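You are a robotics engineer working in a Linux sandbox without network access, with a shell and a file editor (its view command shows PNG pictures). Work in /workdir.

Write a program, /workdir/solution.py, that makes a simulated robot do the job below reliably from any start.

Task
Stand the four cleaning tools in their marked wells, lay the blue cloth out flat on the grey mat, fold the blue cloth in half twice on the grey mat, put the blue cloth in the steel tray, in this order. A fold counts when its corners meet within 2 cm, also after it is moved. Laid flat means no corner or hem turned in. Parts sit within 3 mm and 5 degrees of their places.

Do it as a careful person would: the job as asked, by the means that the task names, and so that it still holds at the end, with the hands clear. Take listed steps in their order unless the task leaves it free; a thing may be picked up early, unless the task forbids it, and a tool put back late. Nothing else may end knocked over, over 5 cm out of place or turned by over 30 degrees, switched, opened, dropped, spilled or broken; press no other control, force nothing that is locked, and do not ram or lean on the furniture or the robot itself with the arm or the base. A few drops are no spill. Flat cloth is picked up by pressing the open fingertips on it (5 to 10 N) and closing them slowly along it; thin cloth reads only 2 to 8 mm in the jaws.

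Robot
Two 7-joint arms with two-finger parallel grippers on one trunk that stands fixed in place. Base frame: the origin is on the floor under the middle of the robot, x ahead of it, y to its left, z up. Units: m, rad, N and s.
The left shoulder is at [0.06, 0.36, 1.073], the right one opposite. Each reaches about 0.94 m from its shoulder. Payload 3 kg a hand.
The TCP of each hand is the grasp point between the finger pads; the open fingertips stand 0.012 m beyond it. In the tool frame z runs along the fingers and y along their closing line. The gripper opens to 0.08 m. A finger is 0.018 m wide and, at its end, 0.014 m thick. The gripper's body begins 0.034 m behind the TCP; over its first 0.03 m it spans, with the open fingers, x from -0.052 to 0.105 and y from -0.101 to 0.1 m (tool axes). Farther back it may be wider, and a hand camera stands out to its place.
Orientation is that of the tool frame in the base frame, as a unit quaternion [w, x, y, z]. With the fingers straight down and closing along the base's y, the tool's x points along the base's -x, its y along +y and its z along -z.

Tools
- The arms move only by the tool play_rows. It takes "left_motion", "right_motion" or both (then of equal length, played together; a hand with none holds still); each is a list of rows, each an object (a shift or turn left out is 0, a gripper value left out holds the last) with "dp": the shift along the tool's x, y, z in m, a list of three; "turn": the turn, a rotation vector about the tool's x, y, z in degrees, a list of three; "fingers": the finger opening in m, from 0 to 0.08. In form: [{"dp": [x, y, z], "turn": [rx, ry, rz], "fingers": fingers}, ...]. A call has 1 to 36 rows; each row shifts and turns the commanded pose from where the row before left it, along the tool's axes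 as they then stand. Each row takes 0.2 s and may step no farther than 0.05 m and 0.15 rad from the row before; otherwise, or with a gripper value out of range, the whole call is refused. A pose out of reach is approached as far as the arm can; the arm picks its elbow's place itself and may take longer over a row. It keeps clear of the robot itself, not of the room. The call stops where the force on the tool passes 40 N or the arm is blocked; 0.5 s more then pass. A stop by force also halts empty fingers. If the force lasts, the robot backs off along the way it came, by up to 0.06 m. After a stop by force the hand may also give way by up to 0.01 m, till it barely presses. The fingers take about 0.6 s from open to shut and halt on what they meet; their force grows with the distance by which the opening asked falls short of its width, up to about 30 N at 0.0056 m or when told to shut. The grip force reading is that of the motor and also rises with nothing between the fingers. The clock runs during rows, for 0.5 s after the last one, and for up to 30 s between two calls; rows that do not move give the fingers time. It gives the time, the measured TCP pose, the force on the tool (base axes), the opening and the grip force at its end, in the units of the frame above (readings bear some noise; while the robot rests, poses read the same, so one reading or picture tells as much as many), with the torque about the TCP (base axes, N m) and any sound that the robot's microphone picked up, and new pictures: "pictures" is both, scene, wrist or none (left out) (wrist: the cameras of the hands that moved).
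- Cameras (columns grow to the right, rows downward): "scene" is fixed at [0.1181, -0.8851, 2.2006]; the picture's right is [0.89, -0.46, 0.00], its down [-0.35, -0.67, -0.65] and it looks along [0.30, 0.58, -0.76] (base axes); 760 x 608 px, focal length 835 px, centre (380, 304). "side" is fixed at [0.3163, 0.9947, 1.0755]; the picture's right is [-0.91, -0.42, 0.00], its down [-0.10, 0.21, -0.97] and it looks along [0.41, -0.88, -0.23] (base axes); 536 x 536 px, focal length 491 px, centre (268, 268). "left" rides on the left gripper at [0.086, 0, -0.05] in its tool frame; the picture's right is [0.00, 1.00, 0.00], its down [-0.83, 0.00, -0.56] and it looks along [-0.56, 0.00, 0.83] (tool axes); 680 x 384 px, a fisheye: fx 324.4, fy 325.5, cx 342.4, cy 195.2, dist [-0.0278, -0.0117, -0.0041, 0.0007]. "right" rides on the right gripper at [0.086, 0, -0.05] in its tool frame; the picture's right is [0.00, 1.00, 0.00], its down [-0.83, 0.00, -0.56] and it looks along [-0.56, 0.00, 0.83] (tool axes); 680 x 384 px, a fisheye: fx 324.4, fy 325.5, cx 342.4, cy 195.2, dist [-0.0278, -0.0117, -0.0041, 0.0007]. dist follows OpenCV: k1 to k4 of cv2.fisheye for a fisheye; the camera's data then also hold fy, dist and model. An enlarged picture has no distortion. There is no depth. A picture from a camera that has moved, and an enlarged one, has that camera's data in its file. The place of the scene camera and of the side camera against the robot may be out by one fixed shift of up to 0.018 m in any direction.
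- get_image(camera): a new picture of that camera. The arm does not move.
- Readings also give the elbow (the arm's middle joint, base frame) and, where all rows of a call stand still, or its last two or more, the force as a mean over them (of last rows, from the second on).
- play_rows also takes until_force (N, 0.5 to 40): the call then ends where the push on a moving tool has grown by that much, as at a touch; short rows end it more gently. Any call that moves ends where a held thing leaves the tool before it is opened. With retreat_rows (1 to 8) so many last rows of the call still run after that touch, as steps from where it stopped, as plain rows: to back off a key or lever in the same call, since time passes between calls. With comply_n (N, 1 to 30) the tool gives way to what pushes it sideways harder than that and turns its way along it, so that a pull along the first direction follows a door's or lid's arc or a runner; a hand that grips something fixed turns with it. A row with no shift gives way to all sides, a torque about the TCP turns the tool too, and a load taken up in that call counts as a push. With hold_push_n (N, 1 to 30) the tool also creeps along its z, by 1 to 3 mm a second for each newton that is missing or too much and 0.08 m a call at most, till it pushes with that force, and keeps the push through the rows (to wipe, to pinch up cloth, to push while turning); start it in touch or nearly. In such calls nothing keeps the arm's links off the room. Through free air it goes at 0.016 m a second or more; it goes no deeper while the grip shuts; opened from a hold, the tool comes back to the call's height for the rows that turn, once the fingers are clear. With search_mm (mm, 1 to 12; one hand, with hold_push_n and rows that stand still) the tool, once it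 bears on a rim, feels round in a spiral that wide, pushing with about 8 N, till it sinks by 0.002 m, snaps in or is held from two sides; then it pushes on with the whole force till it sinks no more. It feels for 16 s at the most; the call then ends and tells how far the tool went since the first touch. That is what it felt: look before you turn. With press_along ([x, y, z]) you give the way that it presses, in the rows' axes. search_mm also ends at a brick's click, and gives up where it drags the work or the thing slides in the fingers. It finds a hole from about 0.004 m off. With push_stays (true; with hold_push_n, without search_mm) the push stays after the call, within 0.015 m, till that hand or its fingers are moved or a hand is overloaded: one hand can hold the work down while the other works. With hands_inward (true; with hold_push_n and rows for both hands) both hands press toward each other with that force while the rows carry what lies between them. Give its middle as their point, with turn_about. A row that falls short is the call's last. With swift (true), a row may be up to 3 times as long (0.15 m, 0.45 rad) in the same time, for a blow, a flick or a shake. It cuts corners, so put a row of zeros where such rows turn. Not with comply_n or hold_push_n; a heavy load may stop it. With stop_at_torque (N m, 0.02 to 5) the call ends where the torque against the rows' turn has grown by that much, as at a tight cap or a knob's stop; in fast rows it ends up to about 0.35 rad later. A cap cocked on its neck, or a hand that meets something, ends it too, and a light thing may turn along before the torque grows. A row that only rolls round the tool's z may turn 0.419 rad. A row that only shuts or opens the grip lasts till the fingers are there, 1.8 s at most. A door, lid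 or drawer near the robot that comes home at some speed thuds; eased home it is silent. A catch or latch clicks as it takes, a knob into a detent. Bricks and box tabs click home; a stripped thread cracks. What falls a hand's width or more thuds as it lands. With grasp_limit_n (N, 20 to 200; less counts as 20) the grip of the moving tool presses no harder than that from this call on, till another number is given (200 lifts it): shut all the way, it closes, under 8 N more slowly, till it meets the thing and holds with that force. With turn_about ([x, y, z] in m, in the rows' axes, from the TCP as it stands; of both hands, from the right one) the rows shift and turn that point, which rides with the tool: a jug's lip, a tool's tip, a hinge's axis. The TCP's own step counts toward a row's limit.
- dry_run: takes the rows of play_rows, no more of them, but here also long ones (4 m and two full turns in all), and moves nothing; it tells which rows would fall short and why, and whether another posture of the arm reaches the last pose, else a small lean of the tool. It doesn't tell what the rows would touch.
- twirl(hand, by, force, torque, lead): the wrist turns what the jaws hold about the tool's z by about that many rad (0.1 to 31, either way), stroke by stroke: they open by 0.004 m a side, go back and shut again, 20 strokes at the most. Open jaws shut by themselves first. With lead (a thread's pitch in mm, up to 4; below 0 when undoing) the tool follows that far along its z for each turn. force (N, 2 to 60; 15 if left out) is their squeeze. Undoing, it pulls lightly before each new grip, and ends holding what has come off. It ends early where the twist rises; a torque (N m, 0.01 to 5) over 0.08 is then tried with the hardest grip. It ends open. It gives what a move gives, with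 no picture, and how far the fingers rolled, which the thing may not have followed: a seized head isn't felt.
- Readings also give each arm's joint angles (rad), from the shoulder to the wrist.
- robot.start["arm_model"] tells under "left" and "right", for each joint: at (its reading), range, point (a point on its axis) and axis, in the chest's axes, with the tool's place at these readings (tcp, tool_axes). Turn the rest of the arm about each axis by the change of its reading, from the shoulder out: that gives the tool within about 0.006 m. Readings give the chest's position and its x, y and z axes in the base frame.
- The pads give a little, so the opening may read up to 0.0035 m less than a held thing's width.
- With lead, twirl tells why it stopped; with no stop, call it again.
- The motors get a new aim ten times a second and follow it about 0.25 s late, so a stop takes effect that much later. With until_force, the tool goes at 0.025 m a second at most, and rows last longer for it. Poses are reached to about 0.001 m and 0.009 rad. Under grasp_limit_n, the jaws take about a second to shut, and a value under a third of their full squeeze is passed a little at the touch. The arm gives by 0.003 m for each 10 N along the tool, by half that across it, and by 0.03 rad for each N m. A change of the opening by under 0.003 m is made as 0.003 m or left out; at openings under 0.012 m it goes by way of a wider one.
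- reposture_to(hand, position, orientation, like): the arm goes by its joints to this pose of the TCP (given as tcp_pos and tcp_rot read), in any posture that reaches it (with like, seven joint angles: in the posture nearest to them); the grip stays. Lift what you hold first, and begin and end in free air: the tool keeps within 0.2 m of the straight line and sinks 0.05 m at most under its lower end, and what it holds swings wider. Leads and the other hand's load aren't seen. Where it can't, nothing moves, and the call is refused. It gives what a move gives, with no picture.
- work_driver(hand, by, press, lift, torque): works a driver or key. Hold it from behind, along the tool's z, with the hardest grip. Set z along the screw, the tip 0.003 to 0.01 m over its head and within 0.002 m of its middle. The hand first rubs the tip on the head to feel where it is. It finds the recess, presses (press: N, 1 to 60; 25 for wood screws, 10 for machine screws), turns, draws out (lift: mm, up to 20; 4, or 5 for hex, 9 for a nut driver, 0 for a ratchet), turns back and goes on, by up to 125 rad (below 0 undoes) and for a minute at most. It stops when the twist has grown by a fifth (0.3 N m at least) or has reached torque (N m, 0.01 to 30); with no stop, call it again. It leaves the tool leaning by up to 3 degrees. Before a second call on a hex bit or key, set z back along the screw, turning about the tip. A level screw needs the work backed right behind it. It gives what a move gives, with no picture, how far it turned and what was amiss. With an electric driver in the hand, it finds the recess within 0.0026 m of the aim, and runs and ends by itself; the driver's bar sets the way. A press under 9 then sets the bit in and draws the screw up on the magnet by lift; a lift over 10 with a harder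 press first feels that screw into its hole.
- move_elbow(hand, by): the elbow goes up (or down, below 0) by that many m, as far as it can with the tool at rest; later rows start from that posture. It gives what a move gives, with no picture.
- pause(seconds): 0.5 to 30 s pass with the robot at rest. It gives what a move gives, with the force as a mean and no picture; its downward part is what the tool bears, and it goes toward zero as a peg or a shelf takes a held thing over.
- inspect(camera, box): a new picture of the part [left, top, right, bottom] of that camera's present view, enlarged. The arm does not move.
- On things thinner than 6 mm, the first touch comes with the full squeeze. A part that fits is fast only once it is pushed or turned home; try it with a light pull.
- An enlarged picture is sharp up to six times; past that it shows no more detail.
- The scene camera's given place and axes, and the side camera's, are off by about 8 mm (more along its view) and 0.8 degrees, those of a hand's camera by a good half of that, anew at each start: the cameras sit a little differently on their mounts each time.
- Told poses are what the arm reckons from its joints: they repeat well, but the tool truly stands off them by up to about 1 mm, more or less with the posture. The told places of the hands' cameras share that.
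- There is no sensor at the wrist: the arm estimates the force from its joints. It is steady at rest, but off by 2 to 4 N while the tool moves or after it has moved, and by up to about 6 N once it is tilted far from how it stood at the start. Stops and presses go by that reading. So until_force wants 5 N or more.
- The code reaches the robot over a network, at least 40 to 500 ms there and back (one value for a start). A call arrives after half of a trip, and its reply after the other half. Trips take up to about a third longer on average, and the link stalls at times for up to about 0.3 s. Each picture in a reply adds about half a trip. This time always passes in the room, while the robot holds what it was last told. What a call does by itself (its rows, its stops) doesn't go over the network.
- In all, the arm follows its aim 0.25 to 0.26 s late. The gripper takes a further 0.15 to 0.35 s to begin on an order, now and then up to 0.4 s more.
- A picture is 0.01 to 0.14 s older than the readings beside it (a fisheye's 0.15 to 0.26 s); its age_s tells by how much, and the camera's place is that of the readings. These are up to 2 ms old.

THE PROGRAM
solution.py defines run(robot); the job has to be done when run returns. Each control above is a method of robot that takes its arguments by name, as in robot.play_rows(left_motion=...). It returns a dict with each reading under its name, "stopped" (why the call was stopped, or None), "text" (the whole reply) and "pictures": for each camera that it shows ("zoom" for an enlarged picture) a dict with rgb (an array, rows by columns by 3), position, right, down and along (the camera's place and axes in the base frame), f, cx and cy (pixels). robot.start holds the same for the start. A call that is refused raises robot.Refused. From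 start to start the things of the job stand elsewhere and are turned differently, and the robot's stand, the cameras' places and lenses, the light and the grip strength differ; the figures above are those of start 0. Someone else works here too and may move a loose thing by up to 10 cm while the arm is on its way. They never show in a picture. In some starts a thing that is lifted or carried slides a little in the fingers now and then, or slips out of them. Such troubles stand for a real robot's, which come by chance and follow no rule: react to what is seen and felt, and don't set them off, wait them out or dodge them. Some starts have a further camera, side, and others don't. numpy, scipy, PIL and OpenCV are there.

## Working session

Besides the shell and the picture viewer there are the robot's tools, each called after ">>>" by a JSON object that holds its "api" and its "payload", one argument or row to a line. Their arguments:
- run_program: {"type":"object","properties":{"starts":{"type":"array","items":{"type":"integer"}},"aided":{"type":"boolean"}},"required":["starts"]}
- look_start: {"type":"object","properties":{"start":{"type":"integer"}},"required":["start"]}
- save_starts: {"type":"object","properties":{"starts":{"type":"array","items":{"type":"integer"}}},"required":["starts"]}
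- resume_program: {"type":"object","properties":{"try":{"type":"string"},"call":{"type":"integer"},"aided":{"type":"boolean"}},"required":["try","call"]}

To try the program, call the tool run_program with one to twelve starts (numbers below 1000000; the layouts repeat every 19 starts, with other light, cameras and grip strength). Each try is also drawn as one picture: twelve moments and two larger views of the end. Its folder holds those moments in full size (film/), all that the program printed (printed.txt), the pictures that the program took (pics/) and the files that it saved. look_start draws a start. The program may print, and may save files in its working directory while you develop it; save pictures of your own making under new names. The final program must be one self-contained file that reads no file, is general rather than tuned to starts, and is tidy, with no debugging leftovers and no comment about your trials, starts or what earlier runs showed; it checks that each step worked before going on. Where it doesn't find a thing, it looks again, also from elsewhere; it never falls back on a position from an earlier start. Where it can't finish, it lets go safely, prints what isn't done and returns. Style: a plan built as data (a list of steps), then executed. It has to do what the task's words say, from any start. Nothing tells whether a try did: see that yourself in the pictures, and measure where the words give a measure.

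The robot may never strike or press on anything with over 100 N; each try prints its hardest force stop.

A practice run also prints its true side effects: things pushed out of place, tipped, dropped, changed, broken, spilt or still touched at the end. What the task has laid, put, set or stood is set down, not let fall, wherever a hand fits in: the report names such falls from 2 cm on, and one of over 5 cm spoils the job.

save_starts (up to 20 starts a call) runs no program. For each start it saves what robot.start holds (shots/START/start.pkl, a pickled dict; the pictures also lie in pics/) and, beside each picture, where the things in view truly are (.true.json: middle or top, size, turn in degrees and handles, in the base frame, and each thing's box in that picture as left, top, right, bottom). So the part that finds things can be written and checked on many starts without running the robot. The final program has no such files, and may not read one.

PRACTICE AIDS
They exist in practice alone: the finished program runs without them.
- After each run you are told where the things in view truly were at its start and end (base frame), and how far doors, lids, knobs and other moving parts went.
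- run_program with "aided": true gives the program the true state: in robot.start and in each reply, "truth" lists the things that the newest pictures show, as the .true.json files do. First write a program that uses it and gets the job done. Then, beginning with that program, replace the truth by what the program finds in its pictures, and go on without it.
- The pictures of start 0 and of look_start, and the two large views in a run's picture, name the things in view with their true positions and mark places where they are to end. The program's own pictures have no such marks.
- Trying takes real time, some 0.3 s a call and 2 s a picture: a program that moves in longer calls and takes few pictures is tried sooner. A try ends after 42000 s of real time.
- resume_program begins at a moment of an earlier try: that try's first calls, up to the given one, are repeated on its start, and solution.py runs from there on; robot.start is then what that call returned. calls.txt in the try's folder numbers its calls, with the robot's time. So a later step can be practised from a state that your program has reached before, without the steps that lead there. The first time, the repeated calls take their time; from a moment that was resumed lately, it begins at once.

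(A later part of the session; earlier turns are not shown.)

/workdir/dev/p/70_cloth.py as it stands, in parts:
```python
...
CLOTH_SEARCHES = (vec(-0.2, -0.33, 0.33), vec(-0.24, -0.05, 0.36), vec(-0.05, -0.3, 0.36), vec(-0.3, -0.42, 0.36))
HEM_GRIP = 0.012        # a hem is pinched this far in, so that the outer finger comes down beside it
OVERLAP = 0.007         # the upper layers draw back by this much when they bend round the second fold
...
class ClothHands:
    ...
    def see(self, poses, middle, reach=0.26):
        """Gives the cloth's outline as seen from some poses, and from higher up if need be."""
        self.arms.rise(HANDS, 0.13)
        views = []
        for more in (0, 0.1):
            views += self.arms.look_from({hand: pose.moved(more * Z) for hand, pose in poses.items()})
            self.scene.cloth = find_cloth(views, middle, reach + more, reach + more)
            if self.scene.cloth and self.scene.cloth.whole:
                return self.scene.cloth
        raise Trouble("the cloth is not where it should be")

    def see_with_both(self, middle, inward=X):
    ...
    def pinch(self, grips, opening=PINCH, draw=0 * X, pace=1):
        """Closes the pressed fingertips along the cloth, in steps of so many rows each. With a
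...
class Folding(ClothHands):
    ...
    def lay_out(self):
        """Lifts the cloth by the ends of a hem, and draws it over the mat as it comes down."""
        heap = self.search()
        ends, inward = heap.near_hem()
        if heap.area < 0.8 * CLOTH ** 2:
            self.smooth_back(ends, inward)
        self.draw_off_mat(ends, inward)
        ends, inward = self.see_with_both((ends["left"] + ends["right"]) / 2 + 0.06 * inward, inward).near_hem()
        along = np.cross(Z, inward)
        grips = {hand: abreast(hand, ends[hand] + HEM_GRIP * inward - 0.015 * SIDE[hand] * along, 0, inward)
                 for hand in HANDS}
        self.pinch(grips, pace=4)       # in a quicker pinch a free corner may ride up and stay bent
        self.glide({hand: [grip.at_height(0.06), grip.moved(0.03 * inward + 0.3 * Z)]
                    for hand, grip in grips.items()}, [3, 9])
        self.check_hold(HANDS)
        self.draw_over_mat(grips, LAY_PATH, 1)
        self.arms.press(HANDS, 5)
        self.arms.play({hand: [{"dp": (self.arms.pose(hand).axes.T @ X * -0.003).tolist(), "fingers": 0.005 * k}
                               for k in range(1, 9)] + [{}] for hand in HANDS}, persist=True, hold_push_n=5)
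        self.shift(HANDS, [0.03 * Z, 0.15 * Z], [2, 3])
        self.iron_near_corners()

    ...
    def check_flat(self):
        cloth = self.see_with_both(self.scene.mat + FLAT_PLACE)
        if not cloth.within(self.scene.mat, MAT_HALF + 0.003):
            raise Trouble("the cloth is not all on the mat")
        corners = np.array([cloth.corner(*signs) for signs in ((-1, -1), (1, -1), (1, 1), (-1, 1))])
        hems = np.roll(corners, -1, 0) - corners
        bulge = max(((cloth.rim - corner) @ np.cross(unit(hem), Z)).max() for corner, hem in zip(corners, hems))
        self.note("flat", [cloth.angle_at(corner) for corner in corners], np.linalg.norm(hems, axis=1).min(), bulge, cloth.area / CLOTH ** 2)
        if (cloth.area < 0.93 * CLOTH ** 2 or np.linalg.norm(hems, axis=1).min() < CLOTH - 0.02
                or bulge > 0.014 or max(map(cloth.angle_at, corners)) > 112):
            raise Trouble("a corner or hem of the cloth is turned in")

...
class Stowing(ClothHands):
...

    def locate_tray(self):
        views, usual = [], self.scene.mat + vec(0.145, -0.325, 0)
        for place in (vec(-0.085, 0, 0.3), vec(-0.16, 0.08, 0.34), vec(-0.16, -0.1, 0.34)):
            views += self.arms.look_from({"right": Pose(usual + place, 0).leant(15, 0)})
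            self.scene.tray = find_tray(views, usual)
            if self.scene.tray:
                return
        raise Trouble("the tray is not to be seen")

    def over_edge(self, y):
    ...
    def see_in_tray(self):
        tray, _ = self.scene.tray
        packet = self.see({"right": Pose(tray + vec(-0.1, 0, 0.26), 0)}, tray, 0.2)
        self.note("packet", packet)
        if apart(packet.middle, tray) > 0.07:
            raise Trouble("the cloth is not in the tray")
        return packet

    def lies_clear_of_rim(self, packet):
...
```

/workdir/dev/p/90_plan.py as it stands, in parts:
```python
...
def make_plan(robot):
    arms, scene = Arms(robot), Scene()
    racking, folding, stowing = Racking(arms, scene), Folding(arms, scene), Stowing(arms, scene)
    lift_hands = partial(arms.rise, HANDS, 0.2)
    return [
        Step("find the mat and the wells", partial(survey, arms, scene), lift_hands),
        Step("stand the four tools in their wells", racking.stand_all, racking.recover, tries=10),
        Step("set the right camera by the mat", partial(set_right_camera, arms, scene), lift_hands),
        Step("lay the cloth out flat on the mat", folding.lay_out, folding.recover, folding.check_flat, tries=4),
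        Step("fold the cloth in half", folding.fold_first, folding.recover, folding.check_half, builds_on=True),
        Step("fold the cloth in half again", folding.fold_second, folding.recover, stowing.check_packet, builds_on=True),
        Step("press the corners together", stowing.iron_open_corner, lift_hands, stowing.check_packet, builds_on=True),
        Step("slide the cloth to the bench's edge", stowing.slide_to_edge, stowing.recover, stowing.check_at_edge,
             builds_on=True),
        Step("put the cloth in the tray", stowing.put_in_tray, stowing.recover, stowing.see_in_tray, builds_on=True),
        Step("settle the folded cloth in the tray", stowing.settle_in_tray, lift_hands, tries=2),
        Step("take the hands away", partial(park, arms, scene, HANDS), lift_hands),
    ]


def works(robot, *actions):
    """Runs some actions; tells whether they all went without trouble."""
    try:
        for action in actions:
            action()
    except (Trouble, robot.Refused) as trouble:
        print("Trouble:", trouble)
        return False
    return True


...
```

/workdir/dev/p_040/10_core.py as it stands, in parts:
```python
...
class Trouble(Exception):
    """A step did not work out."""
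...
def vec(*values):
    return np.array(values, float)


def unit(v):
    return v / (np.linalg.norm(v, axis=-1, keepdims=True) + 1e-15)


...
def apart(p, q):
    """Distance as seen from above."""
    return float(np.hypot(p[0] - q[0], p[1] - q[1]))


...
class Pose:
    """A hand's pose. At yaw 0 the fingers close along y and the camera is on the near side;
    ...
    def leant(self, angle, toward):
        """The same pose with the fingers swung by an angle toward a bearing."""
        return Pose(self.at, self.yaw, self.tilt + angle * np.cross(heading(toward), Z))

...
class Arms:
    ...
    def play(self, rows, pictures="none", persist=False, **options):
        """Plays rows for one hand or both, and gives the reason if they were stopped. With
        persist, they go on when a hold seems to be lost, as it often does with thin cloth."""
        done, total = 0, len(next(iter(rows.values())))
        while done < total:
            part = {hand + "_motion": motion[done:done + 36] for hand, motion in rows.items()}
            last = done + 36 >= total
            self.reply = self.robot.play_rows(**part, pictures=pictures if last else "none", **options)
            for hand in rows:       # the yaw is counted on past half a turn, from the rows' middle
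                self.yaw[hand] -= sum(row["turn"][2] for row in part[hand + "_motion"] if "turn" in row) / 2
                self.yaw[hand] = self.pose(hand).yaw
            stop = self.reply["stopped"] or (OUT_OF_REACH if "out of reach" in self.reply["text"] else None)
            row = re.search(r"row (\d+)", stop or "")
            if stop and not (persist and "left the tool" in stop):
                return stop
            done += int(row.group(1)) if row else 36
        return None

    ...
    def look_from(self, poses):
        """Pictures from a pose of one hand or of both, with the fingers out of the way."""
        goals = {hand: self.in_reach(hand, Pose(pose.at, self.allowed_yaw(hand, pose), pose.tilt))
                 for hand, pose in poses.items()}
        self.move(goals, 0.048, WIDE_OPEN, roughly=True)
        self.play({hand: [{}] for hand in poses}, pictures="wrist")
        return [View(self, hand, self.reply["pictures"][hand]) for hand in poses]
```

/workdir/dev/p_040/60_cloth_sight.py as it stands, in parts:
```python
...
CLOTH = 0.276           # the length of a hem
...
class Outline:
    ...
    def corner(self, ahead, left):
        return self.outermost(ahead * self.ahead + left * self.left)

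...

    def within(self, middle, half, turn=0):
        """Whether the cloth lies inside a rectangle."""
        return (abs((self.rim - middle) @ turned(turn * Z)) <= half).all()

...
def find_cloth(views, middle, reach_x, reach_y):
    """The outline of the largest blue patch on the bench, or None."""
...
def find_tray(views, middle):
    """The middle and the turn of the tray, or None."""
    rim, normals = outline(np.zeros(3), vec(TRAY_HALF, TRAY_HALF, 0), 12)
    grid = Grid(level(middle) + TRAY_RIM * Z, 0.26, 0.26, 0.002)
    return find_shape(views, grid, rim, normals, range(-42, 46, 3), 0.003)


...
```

```bash
cd /workdir; cat dev/p/50_rack.py
```

```text
# ---------------------------------------------------------------------------- standing the tools

TOOL_SEARCHES = (   # views, and the middle and reach of the area searched, from the middle of the mat
    ((Pose(vec(0.1, 0.26, 0.3), 90), Pose(vec(-0.12, 0.26, 0.3), 90), Pose(vec(-0.16, 0.35, 0.3), 0)),
     vec(0.05, 0.33, 0), (0.3, 0.18)),
    ((Pose(vec(0.02, 0.35, 0.32), 0), Pose(vec(0, 0.36, 0.32), -90), Pose(vec(-0.16, 0.36, 0.32), -90)),
     vec(0.05, 0.24, 0), (0.32, 0.32)),
    ((Pose(vec(-0.2, 0.05, 0.36), 0), Pose(vec(0, 0.05, 0.36), 0), Pose(vec(0, 0.1, 0.36), -90),
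      Pose(vec(0, 0.46, 0.36), 90), Pose(vec(-0.15, 0.5, 0.36), 0)),
     vec(0.05, 0.2, 0), (0.34, 0.55)),
)
CLOSE_VIEWS = (Pose(vec(0, 0.02, 0.19), -90), Pose(vec(0, 0, 0.19), 0), Pose(vec(0, -0.02, 0.19), 80))
ABOVE_RIM = (0.026, 1)  # the heights on a tool that show when it stands in its well
OVER_TOOLS = 0.15       # a height at which the fingers pass over all the tools
BODY = vec(-0.052, 0, -0.3), vec(0.105, 0.101, -0.034)


def clearance(pose, opening, points):
    """The least distance between the hand and some points; below 0 if one is inside."""
    local = (points - pose.at) @ pose.axes
    local[:, 1] = abs(local[:, 1])
    flare = 0.5 * np.clip(FINGERTIP - local[:, 2:], 0, 0.046) * Y
    finger = vec(-0.01, opening / 2, -0.034), vec(0.01, opening / 2 + 0.014, FINGERTIP) + flare
    gaps = [np.maximum(low - local, local - high) for low, high in (BODY, finger)]
    return min((np.linalg.norm(gap.clip(0), axis=1) + gap.max(1).clip(None, 0)).min() for gap in gaps)


def lowest(pose):
    """The height of the lowest corner of the hand's body."""
    return min((pose.at + pose.axes @ vec(end[0], 0, BODY[1][2]))[2] for end in BODY)


def setting_pose(goal, held, yaw):
    """The pose in which the hand gives a held tool a stance."""
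    plumb = Pose(np.zeros(3), yaw)
    axes = Rotation.align_vectors([goal.axis], [held.in_room(plumb).axis])[0].as_matrix() @ plumb.axes
    return Pose.of(goal.foot - axes @ held.foot, axes, yaw)


def distance_to_line(points, start, end):
    along = np.clip((points - start) @ (end - start) / np.sum((end - start) ** 2), 0, 1)
    return np.linalg.norm(points - start - np.outer(along, end - start), axis=1).min()


class Racking:
    """Stands the tools in their wells, with the left hand."""

    def __init__(self, arms, scene):
        self.arms, self.scene = arms, scene

    @property
    def pose(self):
        return self.arms.pose("left")

    def seat(self, tool):
        return Stance(self.scene.wells[tool] + WELL_FLOOR * Z, Z)

    def seated(self, tool):
        return tool in self.scene.stances and np.allclose(self.scene.stances[tool].foot, self.seat(tool).foot)

    def grounded(self, foot):
        """An upright stance on the bench, on the mat or on the plate that bears the wells."""
        wells = np.array(list(self.scene.wells.values()))
        on_plate = ((wells.min(0) - 0.035 < foot) & (foot < wells.max(0) + 0.035))[:2].all()
        on_mat = (abs(foot - self.scene.mat) < MAT_HALF)[:2].all()
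        return Stance(level(foot) + (WELL_FLOOR * on_plate + MAT_TOP * on_mat) * Z, Z)

    def travel(self, goal, fingers=None):
        """Goes over the tools to a pose, and turns only where the leaflet is well away."""
        line = self.scene.mat[0] + 0.1
        start, end = (pose.at_height(max(pose.at[2], OVER_TOOLS + 0.0015 * np.linalg.norm(pose.tilt)))
                      for pose in (self.pose, goal))
        way = [start] + [pose.moved(min(0, line - pose.at[0]) * X) for pose in (start, end)] + [end, goal]
        self.arms.follow({"left": way}, [1] * len(way), fingers)

    def feel_way(self, goal, force, step=0.005):
        """Goes slowly to a pose; tells whether the hand met something on the way."""
        count = int(np.linalg.norm(goal.at - self.pose.at) / step) + 1
        return self.arms.play(self.arms.rows({"left": [goal]}, [count]), until_force=force) is not None

    def note(self, tool, views, grid):
        """Looks for a tool in some views; tells whether it was found."""
        seat = self.seat(tool)
        if best_match(views, tool, seat[None], ABOVE_RIM)[1] > 0.35:
            self.travel(Pose(seat.at(0.16), 80), WIDE_OPEN)
            if self.sight(tool, seat, 0.008, ABOVE_RIM):
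                self.scene.stances[tool] = seat
                return True
        stance, score = find_tool(views, tool, grid)
        self.scene.stances.pop(tool, None)
        if score > 1.05:
            self.scene.stances[tool] = self.grounded(stance.foot) if stance.upright else stance
        return score > 1.05

    def find_tools(self):
        """Finds the tools that are not in their wells yet, from more and more places if need be."""
        mat, views = self.scene.mat, []
        missing = [tool for tool in TOOLS if not self.seated(tool)]
        for poses, middle, reach in TOOL_SEARCHES:
            if missing:
                self.travel(self.arms.in_reach("left", poses[0].moved(mat)), WIDE_OPEN)
                views += look_round(self.arms, "left", mat, poses)
                missing = [tool for tool in missing if not self.note(tool, views, Grid(mat + middle, *reach, 0.004))]

    def inspect(self, tool):
        """Measures a fallen tool from close above it."""
        middle = level(self.scene.stances[tool].at(tool.length / 2))
        over = middle + min(0, self.scene.mat[0] + 0.1 - middle[0]) * X
        self.travel(self.arms.in_reach("left", CLOSE_VIEWS[0].moved(over)), WIDE_OPEN)
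        if not self.note(tool, look_round(self.arms, "left", over, CLOSE_VIEWS), Grid(middle, 0.09, 0.09, 0.003)):
            raise Trouble(f"the {tool.name} is not where it was")

    def rate(self, pose, opening, stance, obstacles):
        """How good a pose is for taking or setting down a tool: by the room round the hand,
        the camera's sight of the tool and the turn of the wrist."""
        above = pose.moved(0.06 * Z)
        if self.arms.allowed_yaw("left", pose) != pose.yaw or not all(self.arms.reaches("left", p) for p in (pose, above)):
            return -np.inf
        room = min(clearance(pose.moved(lift * Z), opening, obstacles) for lift in (0, 0.025, 0.06))
        sight = distance_to_line(obstacles, stance.foot + 0.03 * stance.axis, above.at + above.axes @ CAMERA)
        return 100 * min(room, 0.008) + 10 * min(room, 0.02) + 10 * min(sight, 0.02) - abs(pose.yaw) / 1500

    def plan(self, tool):
        """(rating, pose for taking an upright tool, yaw for setting it into its well)."""
        stance, seat, obstacles, plans = self.scene.stances[tool], self.seat(tool), self.scene.obstacles(tool), []
        for pitch in (0, 6, -6, 12, -12, 18, -18, 24, -24):
            grips = [Pose(stance.foot + tool.grip * Z, yaw).leant(pitch, yaw) for yaw in range(-195, 120, 15)]
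            held = stance.in_hand(grips[0])
            taking, grip = max(((self.rate(grip, tool.opening, stance, obstacles), grip) for grip in grips),
                               key=itemgetter(0))
            setting, yaw = max((self.rate(setting_pose(seat, held, other.yaw), tool.opening, seat, obstacles)
                                - abs(other.yaw - grip.yaw) / 1500, other.yaw) for other in grips)
            plans.append((min(taking, setting) + 0.1 * max(taking, setting) - abs(pitch) / 80, grip, yaw))
        return max(plans, key=itemgetter(0))

    def sight(self, tool, stance, reach, heights=WHOLE):
        """Measures a tool again from where the hand is; gives None if it is not about there."""
        view = self.arms.look("left")
        found = fit_level([view], tool, stance, heights, reach + 0.003)
        there = paint_match(view, tool, found[None], heights)[0] > 0.6 and apart(found.foot, stance.foot) < reach
        return found if there else None

    def take(self, tool, grip, opening, hover):
        """Grips a tool, feeling the way down from a height, and gives its stance in the hand."""
        stance = self.scene.stances[tool]
        held = stance.in_hand(grip)
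        self.travel(grip.moved((hover + 0.02) * Z), WIDE_OPEN)
        stance = self.sight(tool, stance, 0.01)
        if not stance:
            raise Trouble(f"the {tool.name} is not where it was")
        grip = grip.to(stance.foot - grip.axes @ held.foot)
        self.arms.move({"left": grip.moved(hover * Z)}, fingers=opening)
        self.arms.set_fingers(["left"], opening)
        if self.feel_way(grip, 6) and self.pose.at[2] > min(grip.at[2] + 0.01, 0.03):
            raise Trouble(f"the hand met something on its way down to the {tool.name}")
        self.arms.set_fingers(["left"], 0)
        if not 0.004 < self.arms.opening("left") < opening - 0.008:
            raise Trouble(f"the fingers missed the {tool.name}")
        return held

    def look_at_held(self, tool, held):
        """Checks that the tool is still in the hand; gives its stance there, and the view."""
        view = self.arms.look("left")
        if self.arms.opening("left") < 0.002:
            raise Trouble(f"the {tool.name} slipped out of the fingers")
        return fit_held(view, tool, self.pose, held), view

    def route(self, tool, held, end):
        """The lowest and shortest clear way for a held tool, from here to over a pose."""
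        obstacles = self.scene.obstacles(tool)

        def clear(start, goal):
            poses = [start.blend(goal, share) for share in np.linspace(0, 1, 20)]
            return all(clearance(pose, tool.opening - 0.016, obstacles) > 0.008
                       and distance_to_line(obstacles, held.in_room(pose).foot + tool.radius_above(0) * Z, pose.at)
                       > tool.radius_above(0) + 0.007 for pose in poses)

        for height in (0.038, 0.135):
            start, goal = (pose.moved((height - held.in_room(pose).foot[2]) * Z) for pose in (self.pose, end))
            shifts = sorted(Grid(np.zeros(3), 0.12, 0.12, 0.04).points.reshape(-1, 3), key=np.linalg.norm)
            for shift, share in itertools.product(shifts, (0.5, 0, 1)):
                turned_so = start.blend(goal, share)
                via = turned_so.to(start.blend(goal, 0.5).at + shift)
                if self.arms.reaches("left", via) and clear(start, via) and clear(via, goal):
                    return [start, via, goal]
        return [start, start.blend(goal, 0.5), goal]

    def carry(self, tool, held, end):
        start, via, goal = self.route(tool, held, end)
        self.arms.move({"left": start}, 0.015)
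        legs = [int(apart(one.at, other.at) / 0.02) + 1 for one, other in ((start, via), (via, goal))]
        self.arms.follow({"left": [via, goal]}, legs)

    def insert(self, tool, held, yaw):
        """Lowers the tool into its well, and aims anew after each touch of the rim.
        Gives the tool's stance in the hand, and whether it went in."""
        seat = self.seat(tool)
        for miss in (0 * X, 0 * X, *(0.0015 * heading(yaw + turn) for turn in (0, 180, 90, 270))):
            held, _ = self.look_at_held(tool, held)
            self.arms.move({"left": setting_pose(seat, held, yaw).moved(0.028 * Z)}, 0.015)
            held, view = self.look_at_held(tool, held)
            foot = fit_level([view], tool, held.in_room(self.pose), (0, 0.03)).foot
            well, _ = find_well([view], tool, seat.foot, (0.003, 0.003), 0.0002, level(view.camera()[0] - foot))
            self.arms.move({"left": self.pose.moved(level(well - foot) + miss - 0.004 * Z)}, 0.002)
            self.feel_way(self.pose.moved((WELL_FLOOR - 0.003 - held.in_room(self.pose).foot[2]) * Z), 9, 0.003)
            if held.in_room(self.pose).foot[2] < WELL_FLOOR + 0.007:
                return held, True
            self.arms.move({"left": self.pose.moved(0.014 * Z)}, 0.007)
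        return held, False

    def let_go(self, tool):
        self.arms.set_fingers(["left"], tool.opening)
        self.arms.move({"left": self.pose.moved(0.06 * Z)}, 0.02)
        self.arms.set_fingers(["left"], WIDE_OPEN)

    def stand_in_well(self, tool, grip, yaw):
        origin = self.scene.stances[tool]
        held = self.take(tool, grip, tool.opening, 0.05)
        self.carry(tool, held, setting_pose(self.seat(tool), held, yaw))
        held, went_in = self.insert(tool, held, yaw)
        if not went_in:
            back = setting_pose(origin, held, grip.yaw)
            self.carry(tool, held, back)
            self.feel_way(back.moved(-0.01 * Z), 6)
        self.let_go(tool)
        if not self.sight(tool, self.seat(tool), 0.008, ABOVE_RIM):
            raise Trouble(f"the {tool.name} did not go into its well")
        self.scene.stances[tool] = self.seat(tool)

    def grips_on_fallen(self, tool, stance, heights, pitches):
        """(rating, grip, opening) for grips across a fallen tool."""
        obstacles = self.scene.obstacles(tool)
        for height, turn, pitch in itertools.product(heights, range(-360, 361, 180), pitches):
            at, yaw = stance.at(height), bearing(stance.axis) + turn
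            grip = Pose(level(at) + max(at[2], 0.018) * Z, yaw).leant(pitch, yaw)
            opening = 2 * tool.radius_near(height) + 0.018
            if lowest(grip) > 0.006:
                rating = min(self.rate(grip, opening, stance, obstacles), 0.8)
                yield rating - abs(height - 0.035) - abs(pitch) / 900, grip, opening

    def places_on_mat(self, tool):
        """(rating, stance) for standing a tool on the mat, or laying it where it can be stood up from."""
        obstacles = self.scene.obstacles(tool)
        for x, y in itertools.product((-0.12, -0.04), (0.06, 0, -0.06)):
            spot = self.scene.mat + vec(x, y, MAT_TOP)
            room = min(0.15, distance_to_line(obstacles, spot, spot + 0.01 * X)) - 0.1 * abs(y) + 0.01 * x
            yield 0.4 + room, Stance(spot, Z)
            for turn in (-90, 90):
                axis = heading(bearing(spot - SHOULDER["left"]) + turn)
                lying = Stance(spot + tool.radius_above(0) * Z - tool.length / 2 * axis, axis)
                if any(rating > 0.6 and lying.in_hand(grip).axis[0] < 0
                       for rating, grip, _ in self.grips_on_fallen(tool, lying, [tool.grip], [-42])):
                    yield room, lying

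    def rescues(self, tool):
        """Ways to take a fallen tool to the mat, as (rating, grip, opening, pose for letting go).
        It is stood up where the grip allows that, and else laid down to be gripped anew."""
        stance, places = self.scene.stances[tool], list(self.places_on_mat(tool))
        grips = self.grips_on_fallen(tool, stance, (tool.grip, 0.045, 0.03, 0.012), (0, 17, -14, -28, -42))
        for (rating, grip, opening), (bonus, goal) in itertools.product([g for g in grips if g[0] > -2], places):
            held, outward = stance.in_hand(grip), bearing(goal.foot - SHOULDER["left"])
            for end in (setting_pose(goal, held, outward + turn) for turn in (-90, 90)):
                if lowest(end) > 0.006 and np.linalg.norm(end.tilt) < 55 and self.arms.reaches("left", end):
                    yield rating + bonus, grip, opening, end

    def rescue(self, tool):
        self.inspect(tool)
        if self.scene.stances[tool].upright:
            return
        rating, grip, opening, end = max(self.rescues(tool), key=itemgetter(0), default=(-np.inf,) * 4)
        if rating < -1:
            raise Trouble(f"there is no room to take the fallen {tool.name}")
        held = self.take(tool, grip, opening, 0.11)
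        self.arms.move({"left": self.pose.moved(0.06 * Z)}, 0.015)
        self.travel(end.moved(0.025 * Z))
        self.feel_way(end.moved(-0.01 * Z), 6, 0.003)
        stance = held.in_room(self.pose)
        self.scene.stances[tool] = self.grounded(stance.foot) if stance.upright else stance
        self.arms.move({"left": self.pose.moved(0.001 * Z)})
        self.arms.set_fingers(["left"], min(WIDE_OPEN, opening + 0.02))
        self.arms.move({"left": self.pose.moved(-0.05 * self.pose.axes[:, 2])}, 0.015)

    def next_move(self):
        waiting = [tool for tool in self.scene.stances if not self.seated(tool)]
        fallen = [tool for tool in waiting if not self.scene.stances[tool].upright]
        plans = [(tool, *self.plan(tool)) for tool in waiting if tool not in fallen]
        tool, rating, grip, yaw = max(plans, key=lambda plan: min(plan[1], 1.1) - plan[0].length,
                                      default=(None, -1, None, None))
        if fallen and (rating < 0 or max((way[0] for way in self.rescues(fallen[0])), default=0) > 0.45):
            self.rescue(fallen[0])
        elif rating < 0:
            raise Trouble(f"there is no room to take the {tool.name}")
        else:
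            self.stand_in_well(tool, grip, yaw)

    def stand_all(self):
        self.find_tools()
        for _ in range(3 * len(TOOLS)):
            if not all(map(self.seated, self.scene.stances)):
                self.next_move()
        missing = [tool.name for tool in TOOLS if not self.seated(tool)]
        if missing:
            raise Trouble(f"the {missing[0]} is not in its well")

    def recover(self):
        """Frees the hand after trouble, without letting anything fall."""
        if self.arms.opening("left") > 0.003 and self.arms.reply["left_grasp_force"] > 10:
            self.feel_way(self.pose.at_height(0.015), 6)
        self.arms.set_fingers(["left"], np.clip(self.arms.opening("left") + 0.016, 0.04, WIDE_OPEN))
        self.arms.rise(["left"], OVER_TOOLS + 0.03)
```

```bash
cd /workdir; cp -r dev/p dev/p_052; python3 - <<'E'
import re
def sub(f,a,b,n=1):
    s=open(f).read(); assert s.count(a)>=1,(f,a); 
    if n==1: assert s.count(a)==1,(f,a,s.count(a))
    open(f,'w').write(s.replace(a,b))
f='dev/p/70_cloth.py'
s=open(f).read()
s=re.sub(r'\n    def note\(self, \*values\):\n        pass\n?','',s)
s=re.sub(r'        self\.note\(.*\n','',s)
open(f,'w').write(s)
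sub(f,'''        corners = np.array([cloth.corner(*signs) for signs in ((-1, -1), (1, -1), (1, 1), (-1, 1))])
        hems = np.roll(corners, -1, 0) - corners
        bulge = max(((cloth.rim - corner) @ np.cross(unit(hem), Z)).max() for corner, hem in zip(corners, hems))
        if (cloth.area < 0.93 * CLOTH ** 2 or np.linalg.norm(hems, axis=1).min() < CLOTH - 0.02
                or bulge > 0.014 or max(map(cloth.angle_at, corners)) > 112):
''','''        if not cloth.is_full_square():
''')
sub('dev/p/60_cloth_sight.py','''    def within(self, middle''','''    def is_full_square(self):
        """Whether the whole cloth shows, with straight hems of full length and sharp corners."""
        corners = np.array([self.corner(*signs) for signs in ((-1, -1), (1, -1), (1, 1), (-1, 1))])
        hems = np.roll(corners, -1, 0) - corners
        bulge = max(((self.rim - corner) @ np.cross(unit(hem), Z)).max() for corner, hem in zip(corners, hems))
        return (self.area > 0.93 * CLOTH ** 2 and np.linalg.norm(hems, axis=1).min() > CLOTH - 0.02
                and bulge < 0.014 and max(map(self.angle_at, corners)) <= 112)

    def within(self, middle''')
sub(f,'''            self.scene.cloth = find_cloth(views, middle, reach + more, reach + more)
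            if self.scene.cloth and self.scene.cloth.whole:
                return self.scene.cloth
''','''            cloth = find_cloth(views, middle, reach + more, reach + more)
            if cloth and cloth.whole:
                self.scene.cloth = cloth
                return cloth
''')
sub(f,'''        self.pinch(grips, pace=4)       # in a quicker pinch a free corner may ride up and stay bent
''','''        self.pinch(grips, pace=4)       # slowly, so that the corners beside the fingers stay down
''')
sub(f,'''        tray, _ = self.scene.tray
        packet = self.see({"right": Pose(tray + vec(-0.1, 0, 0.26), 0)}, tray, 0.2)
        if apart(packet.middle, tray) > 0.07:
            raise Trouble("the cloth is not in the tray")
        return packet
''','''        tray, _ = self.scene.tray
        packet = self.see({"right": Pose(tray + vec(-0.1, 0, 0.26), 0)}, tray, 0.2)
        self.locate_tray(packet.views)
        if apart(packet.middle, self.scene.tray[0]) > 0.07:
            raise Trouble("the cloth is not in the tray")
        return packet
''')
sub(f,'''    def locate_tray(self):
        views, usual = [], self.scene.mat + vec(0.145, -0.325, 0)
        for place in (vec(-0.085, 0, 0.3), vec(-0.16, 0.08, 0.34), vec(-0.16, -0.1, 0.34)):
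            views += self.arms.look_from({"right": Pose(usual + place, 0).leant(15, 0)})
            self.scene.tray = find_tray(views, usual)
            if self.scene.tray:
                return
        raise Trouble("the tray is not to be seen")
''','''    def locate_tray(self, views=()):
        """Finds the tray in the views at hand, or else in new ones."""
        area = self.scene.mat + TRAY_AREA
        tray = views and find_tray(views, area)
        for place in TRAY_SEARCHES:
            if not tray:
                views = [*views, *self.arms.look_from({"right": Pose(area + place, 0).leant(15, 0)})]
                tray = find_tray(views, area)
        if not tray:
            raise Trouble("the tray is not to be seen")
        self.scene.tray = tray
''')
sub(f,'''HEM_GRIP = 0.012 ''','''TRAY_AREA = vec(0.145, -0.325, 0)       # the middle of the area in which the tray is sought
TRAY_SEARCHES = (vec(-0.085, 0, 0.3), vec(-0.16, 0.08, 0.34), vec(-0.16, -0.1, 0.34))
HEM_GRIP = 0.012 ''')
sub('dev/p/10_core.py','''        persist, they go on when a hold seems to be lost, as it often does with thin cloth."""''','''        persist, they go on when a hold seems lost: thin cloth hardly shows in the jaws."""''')
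f='dev/p/90_plan.py'
sub(f,'''stowing.settle_in_tray, lift_hands, tries=2),''','''stowing.settle_in_tray, lift_hands, tries=2, builds_on=True),''')
sub(f,'''    except (Trouble, robot.Refused) as trouble:''','''    except (Trouble, robot.Refused, ValueError) as trouble:     # a fit to an empty picture gives a ValueError''')
E
dev/build.sh; awk 'length>120{print FILENAME":"FNR": "length}' dev/p/*.py; grep -n "note" dev/p/70_cloth.py; sed -n '/^class Stowing/,$p' dev/p/70_cloth.py | head -60
```

```text
1631 lines
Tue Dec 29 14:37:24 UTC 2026
dev/p/50_rack.py:117: 123
dev/p/70_cloth.py:48: 122
dev/p/70_cloth.py:122: 121
dev/p/70_cloth.py:150: 121
dev/p/70_cloth.py:151: 123
dev/p/70_cloth.py:308: 122
dev/p/70_cloth.py:311: 126
dev/p/70_cloth.py:324: 122
dev/p/70_cloth.py:334: 123
dev/p/90_plan.py:25: 121
class Stowing(ClothHands):
    """Takes the folded cloth, here called the packet, to the tray. A pinch from above would
    spread its layers, so its open corner is slid over the bench's edge and clamped there."""

    def see_packet(self, pose, middle):
        packet = self.see({"right": pose}, middle, 0.2)
        if not 0.12 < min(packet.size) <= max(packet.size) < 0.168:
            raise Trouble("the corners of the second fold do not meet")
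        return packet

    def check_packet(self):
        park(self.arms, self.scene, ["left"])
        middle = self.scene.mat + PACKET_PLACE
        self.see_packet(Pose(middle + 0.2 * Z, 0).leant(20, 180), middle)

    def iron_open_corner(self):
        """Presses the four corners together; a tip that curls up is first swept outward."""
        packet = self.scene.cloth
        inward = unit(packet.left - packet.ahead)
        self.iron({"right": Pose(packet.corner(1, -1) + 0.016 * inward, bearing(inward))}, 0.06 * inward)

    def locate_tray(self, views=()):
        """Finds the tray in the views at hand, or else in new ones."""
        area = self.scene.mat + TRAY_AREA
        tray = views and find_tray(views, area)
        for place in TRAY_SEARCHES:
            if not tray:
                views = [*views, *self.arms.look_from({"right": Pose(area + place, 0).leant(15, 0)})]
                tray = find_tray(views, area)
        if not tray:
            raise Trouble("the tray is not to be seen")
        self.scene.tray = tray

    def over_edge(self, y):
        """The pose from which the right camera looks straight down at the bench's edge."""
        return Pose(vec(self.scene.mat[0] - 0.105, y + 0.075, 0.25), 90).leant(10, -90)

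    def slide_to_edge(self):
        """Turns the packet's open corner to the right and slides it out over the bench's edge."""
        packet, mat = self.scene.cloth, self.scene.mat
        view, = self.arms.look_from({"right": self.over_edge(mat[1] - 0.52)})
        self.scene.edge = find_right_edge(view, mat + vec(-0.105, -0.38, 0))
        outward = unit(packet.ahead - packet.left)
        start = Pose(packet.corner(1, -1) - PACKET_DIAGONAL / 2 * outward, bearing(-outward))
        end = vec(mat[0] - 0.105, self.scene.edge - OVERHANG, 0) + PACKET_DIAGONAL / 2 * heading(CLAMP_BEARING)
        self.bear_down({"right": start}, 0.07, 5)
        way = [Pose(vec(end[0], start.at[1] - 0.12, 0), CLAMP_BEARING), Pose(end, CLAMP_BEARING)]
        self.stroke("right", way, [12, 20], 5)

    def overhang(self):
        """Looks at the packet; gives its open corner and how far that stands out."""
        middle = vec(self.scene.mat[0] - 0.1, self.scene.edge + 0.06, 0)
        corner = self.see_packet(self.over_edge(self.scene.edge - OVERHANG), middle).outermost(-heading(CLAMP_BEARING))
        return corner, self.scene.edge - corner[1]

    def check_at_edge(self):
        if not 0.027 < self.overhang()[1] < 0.05:
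            raise Trouble("the cloth's corner does not stand out over the bench as it should")

    def clamp_corner(self):
```

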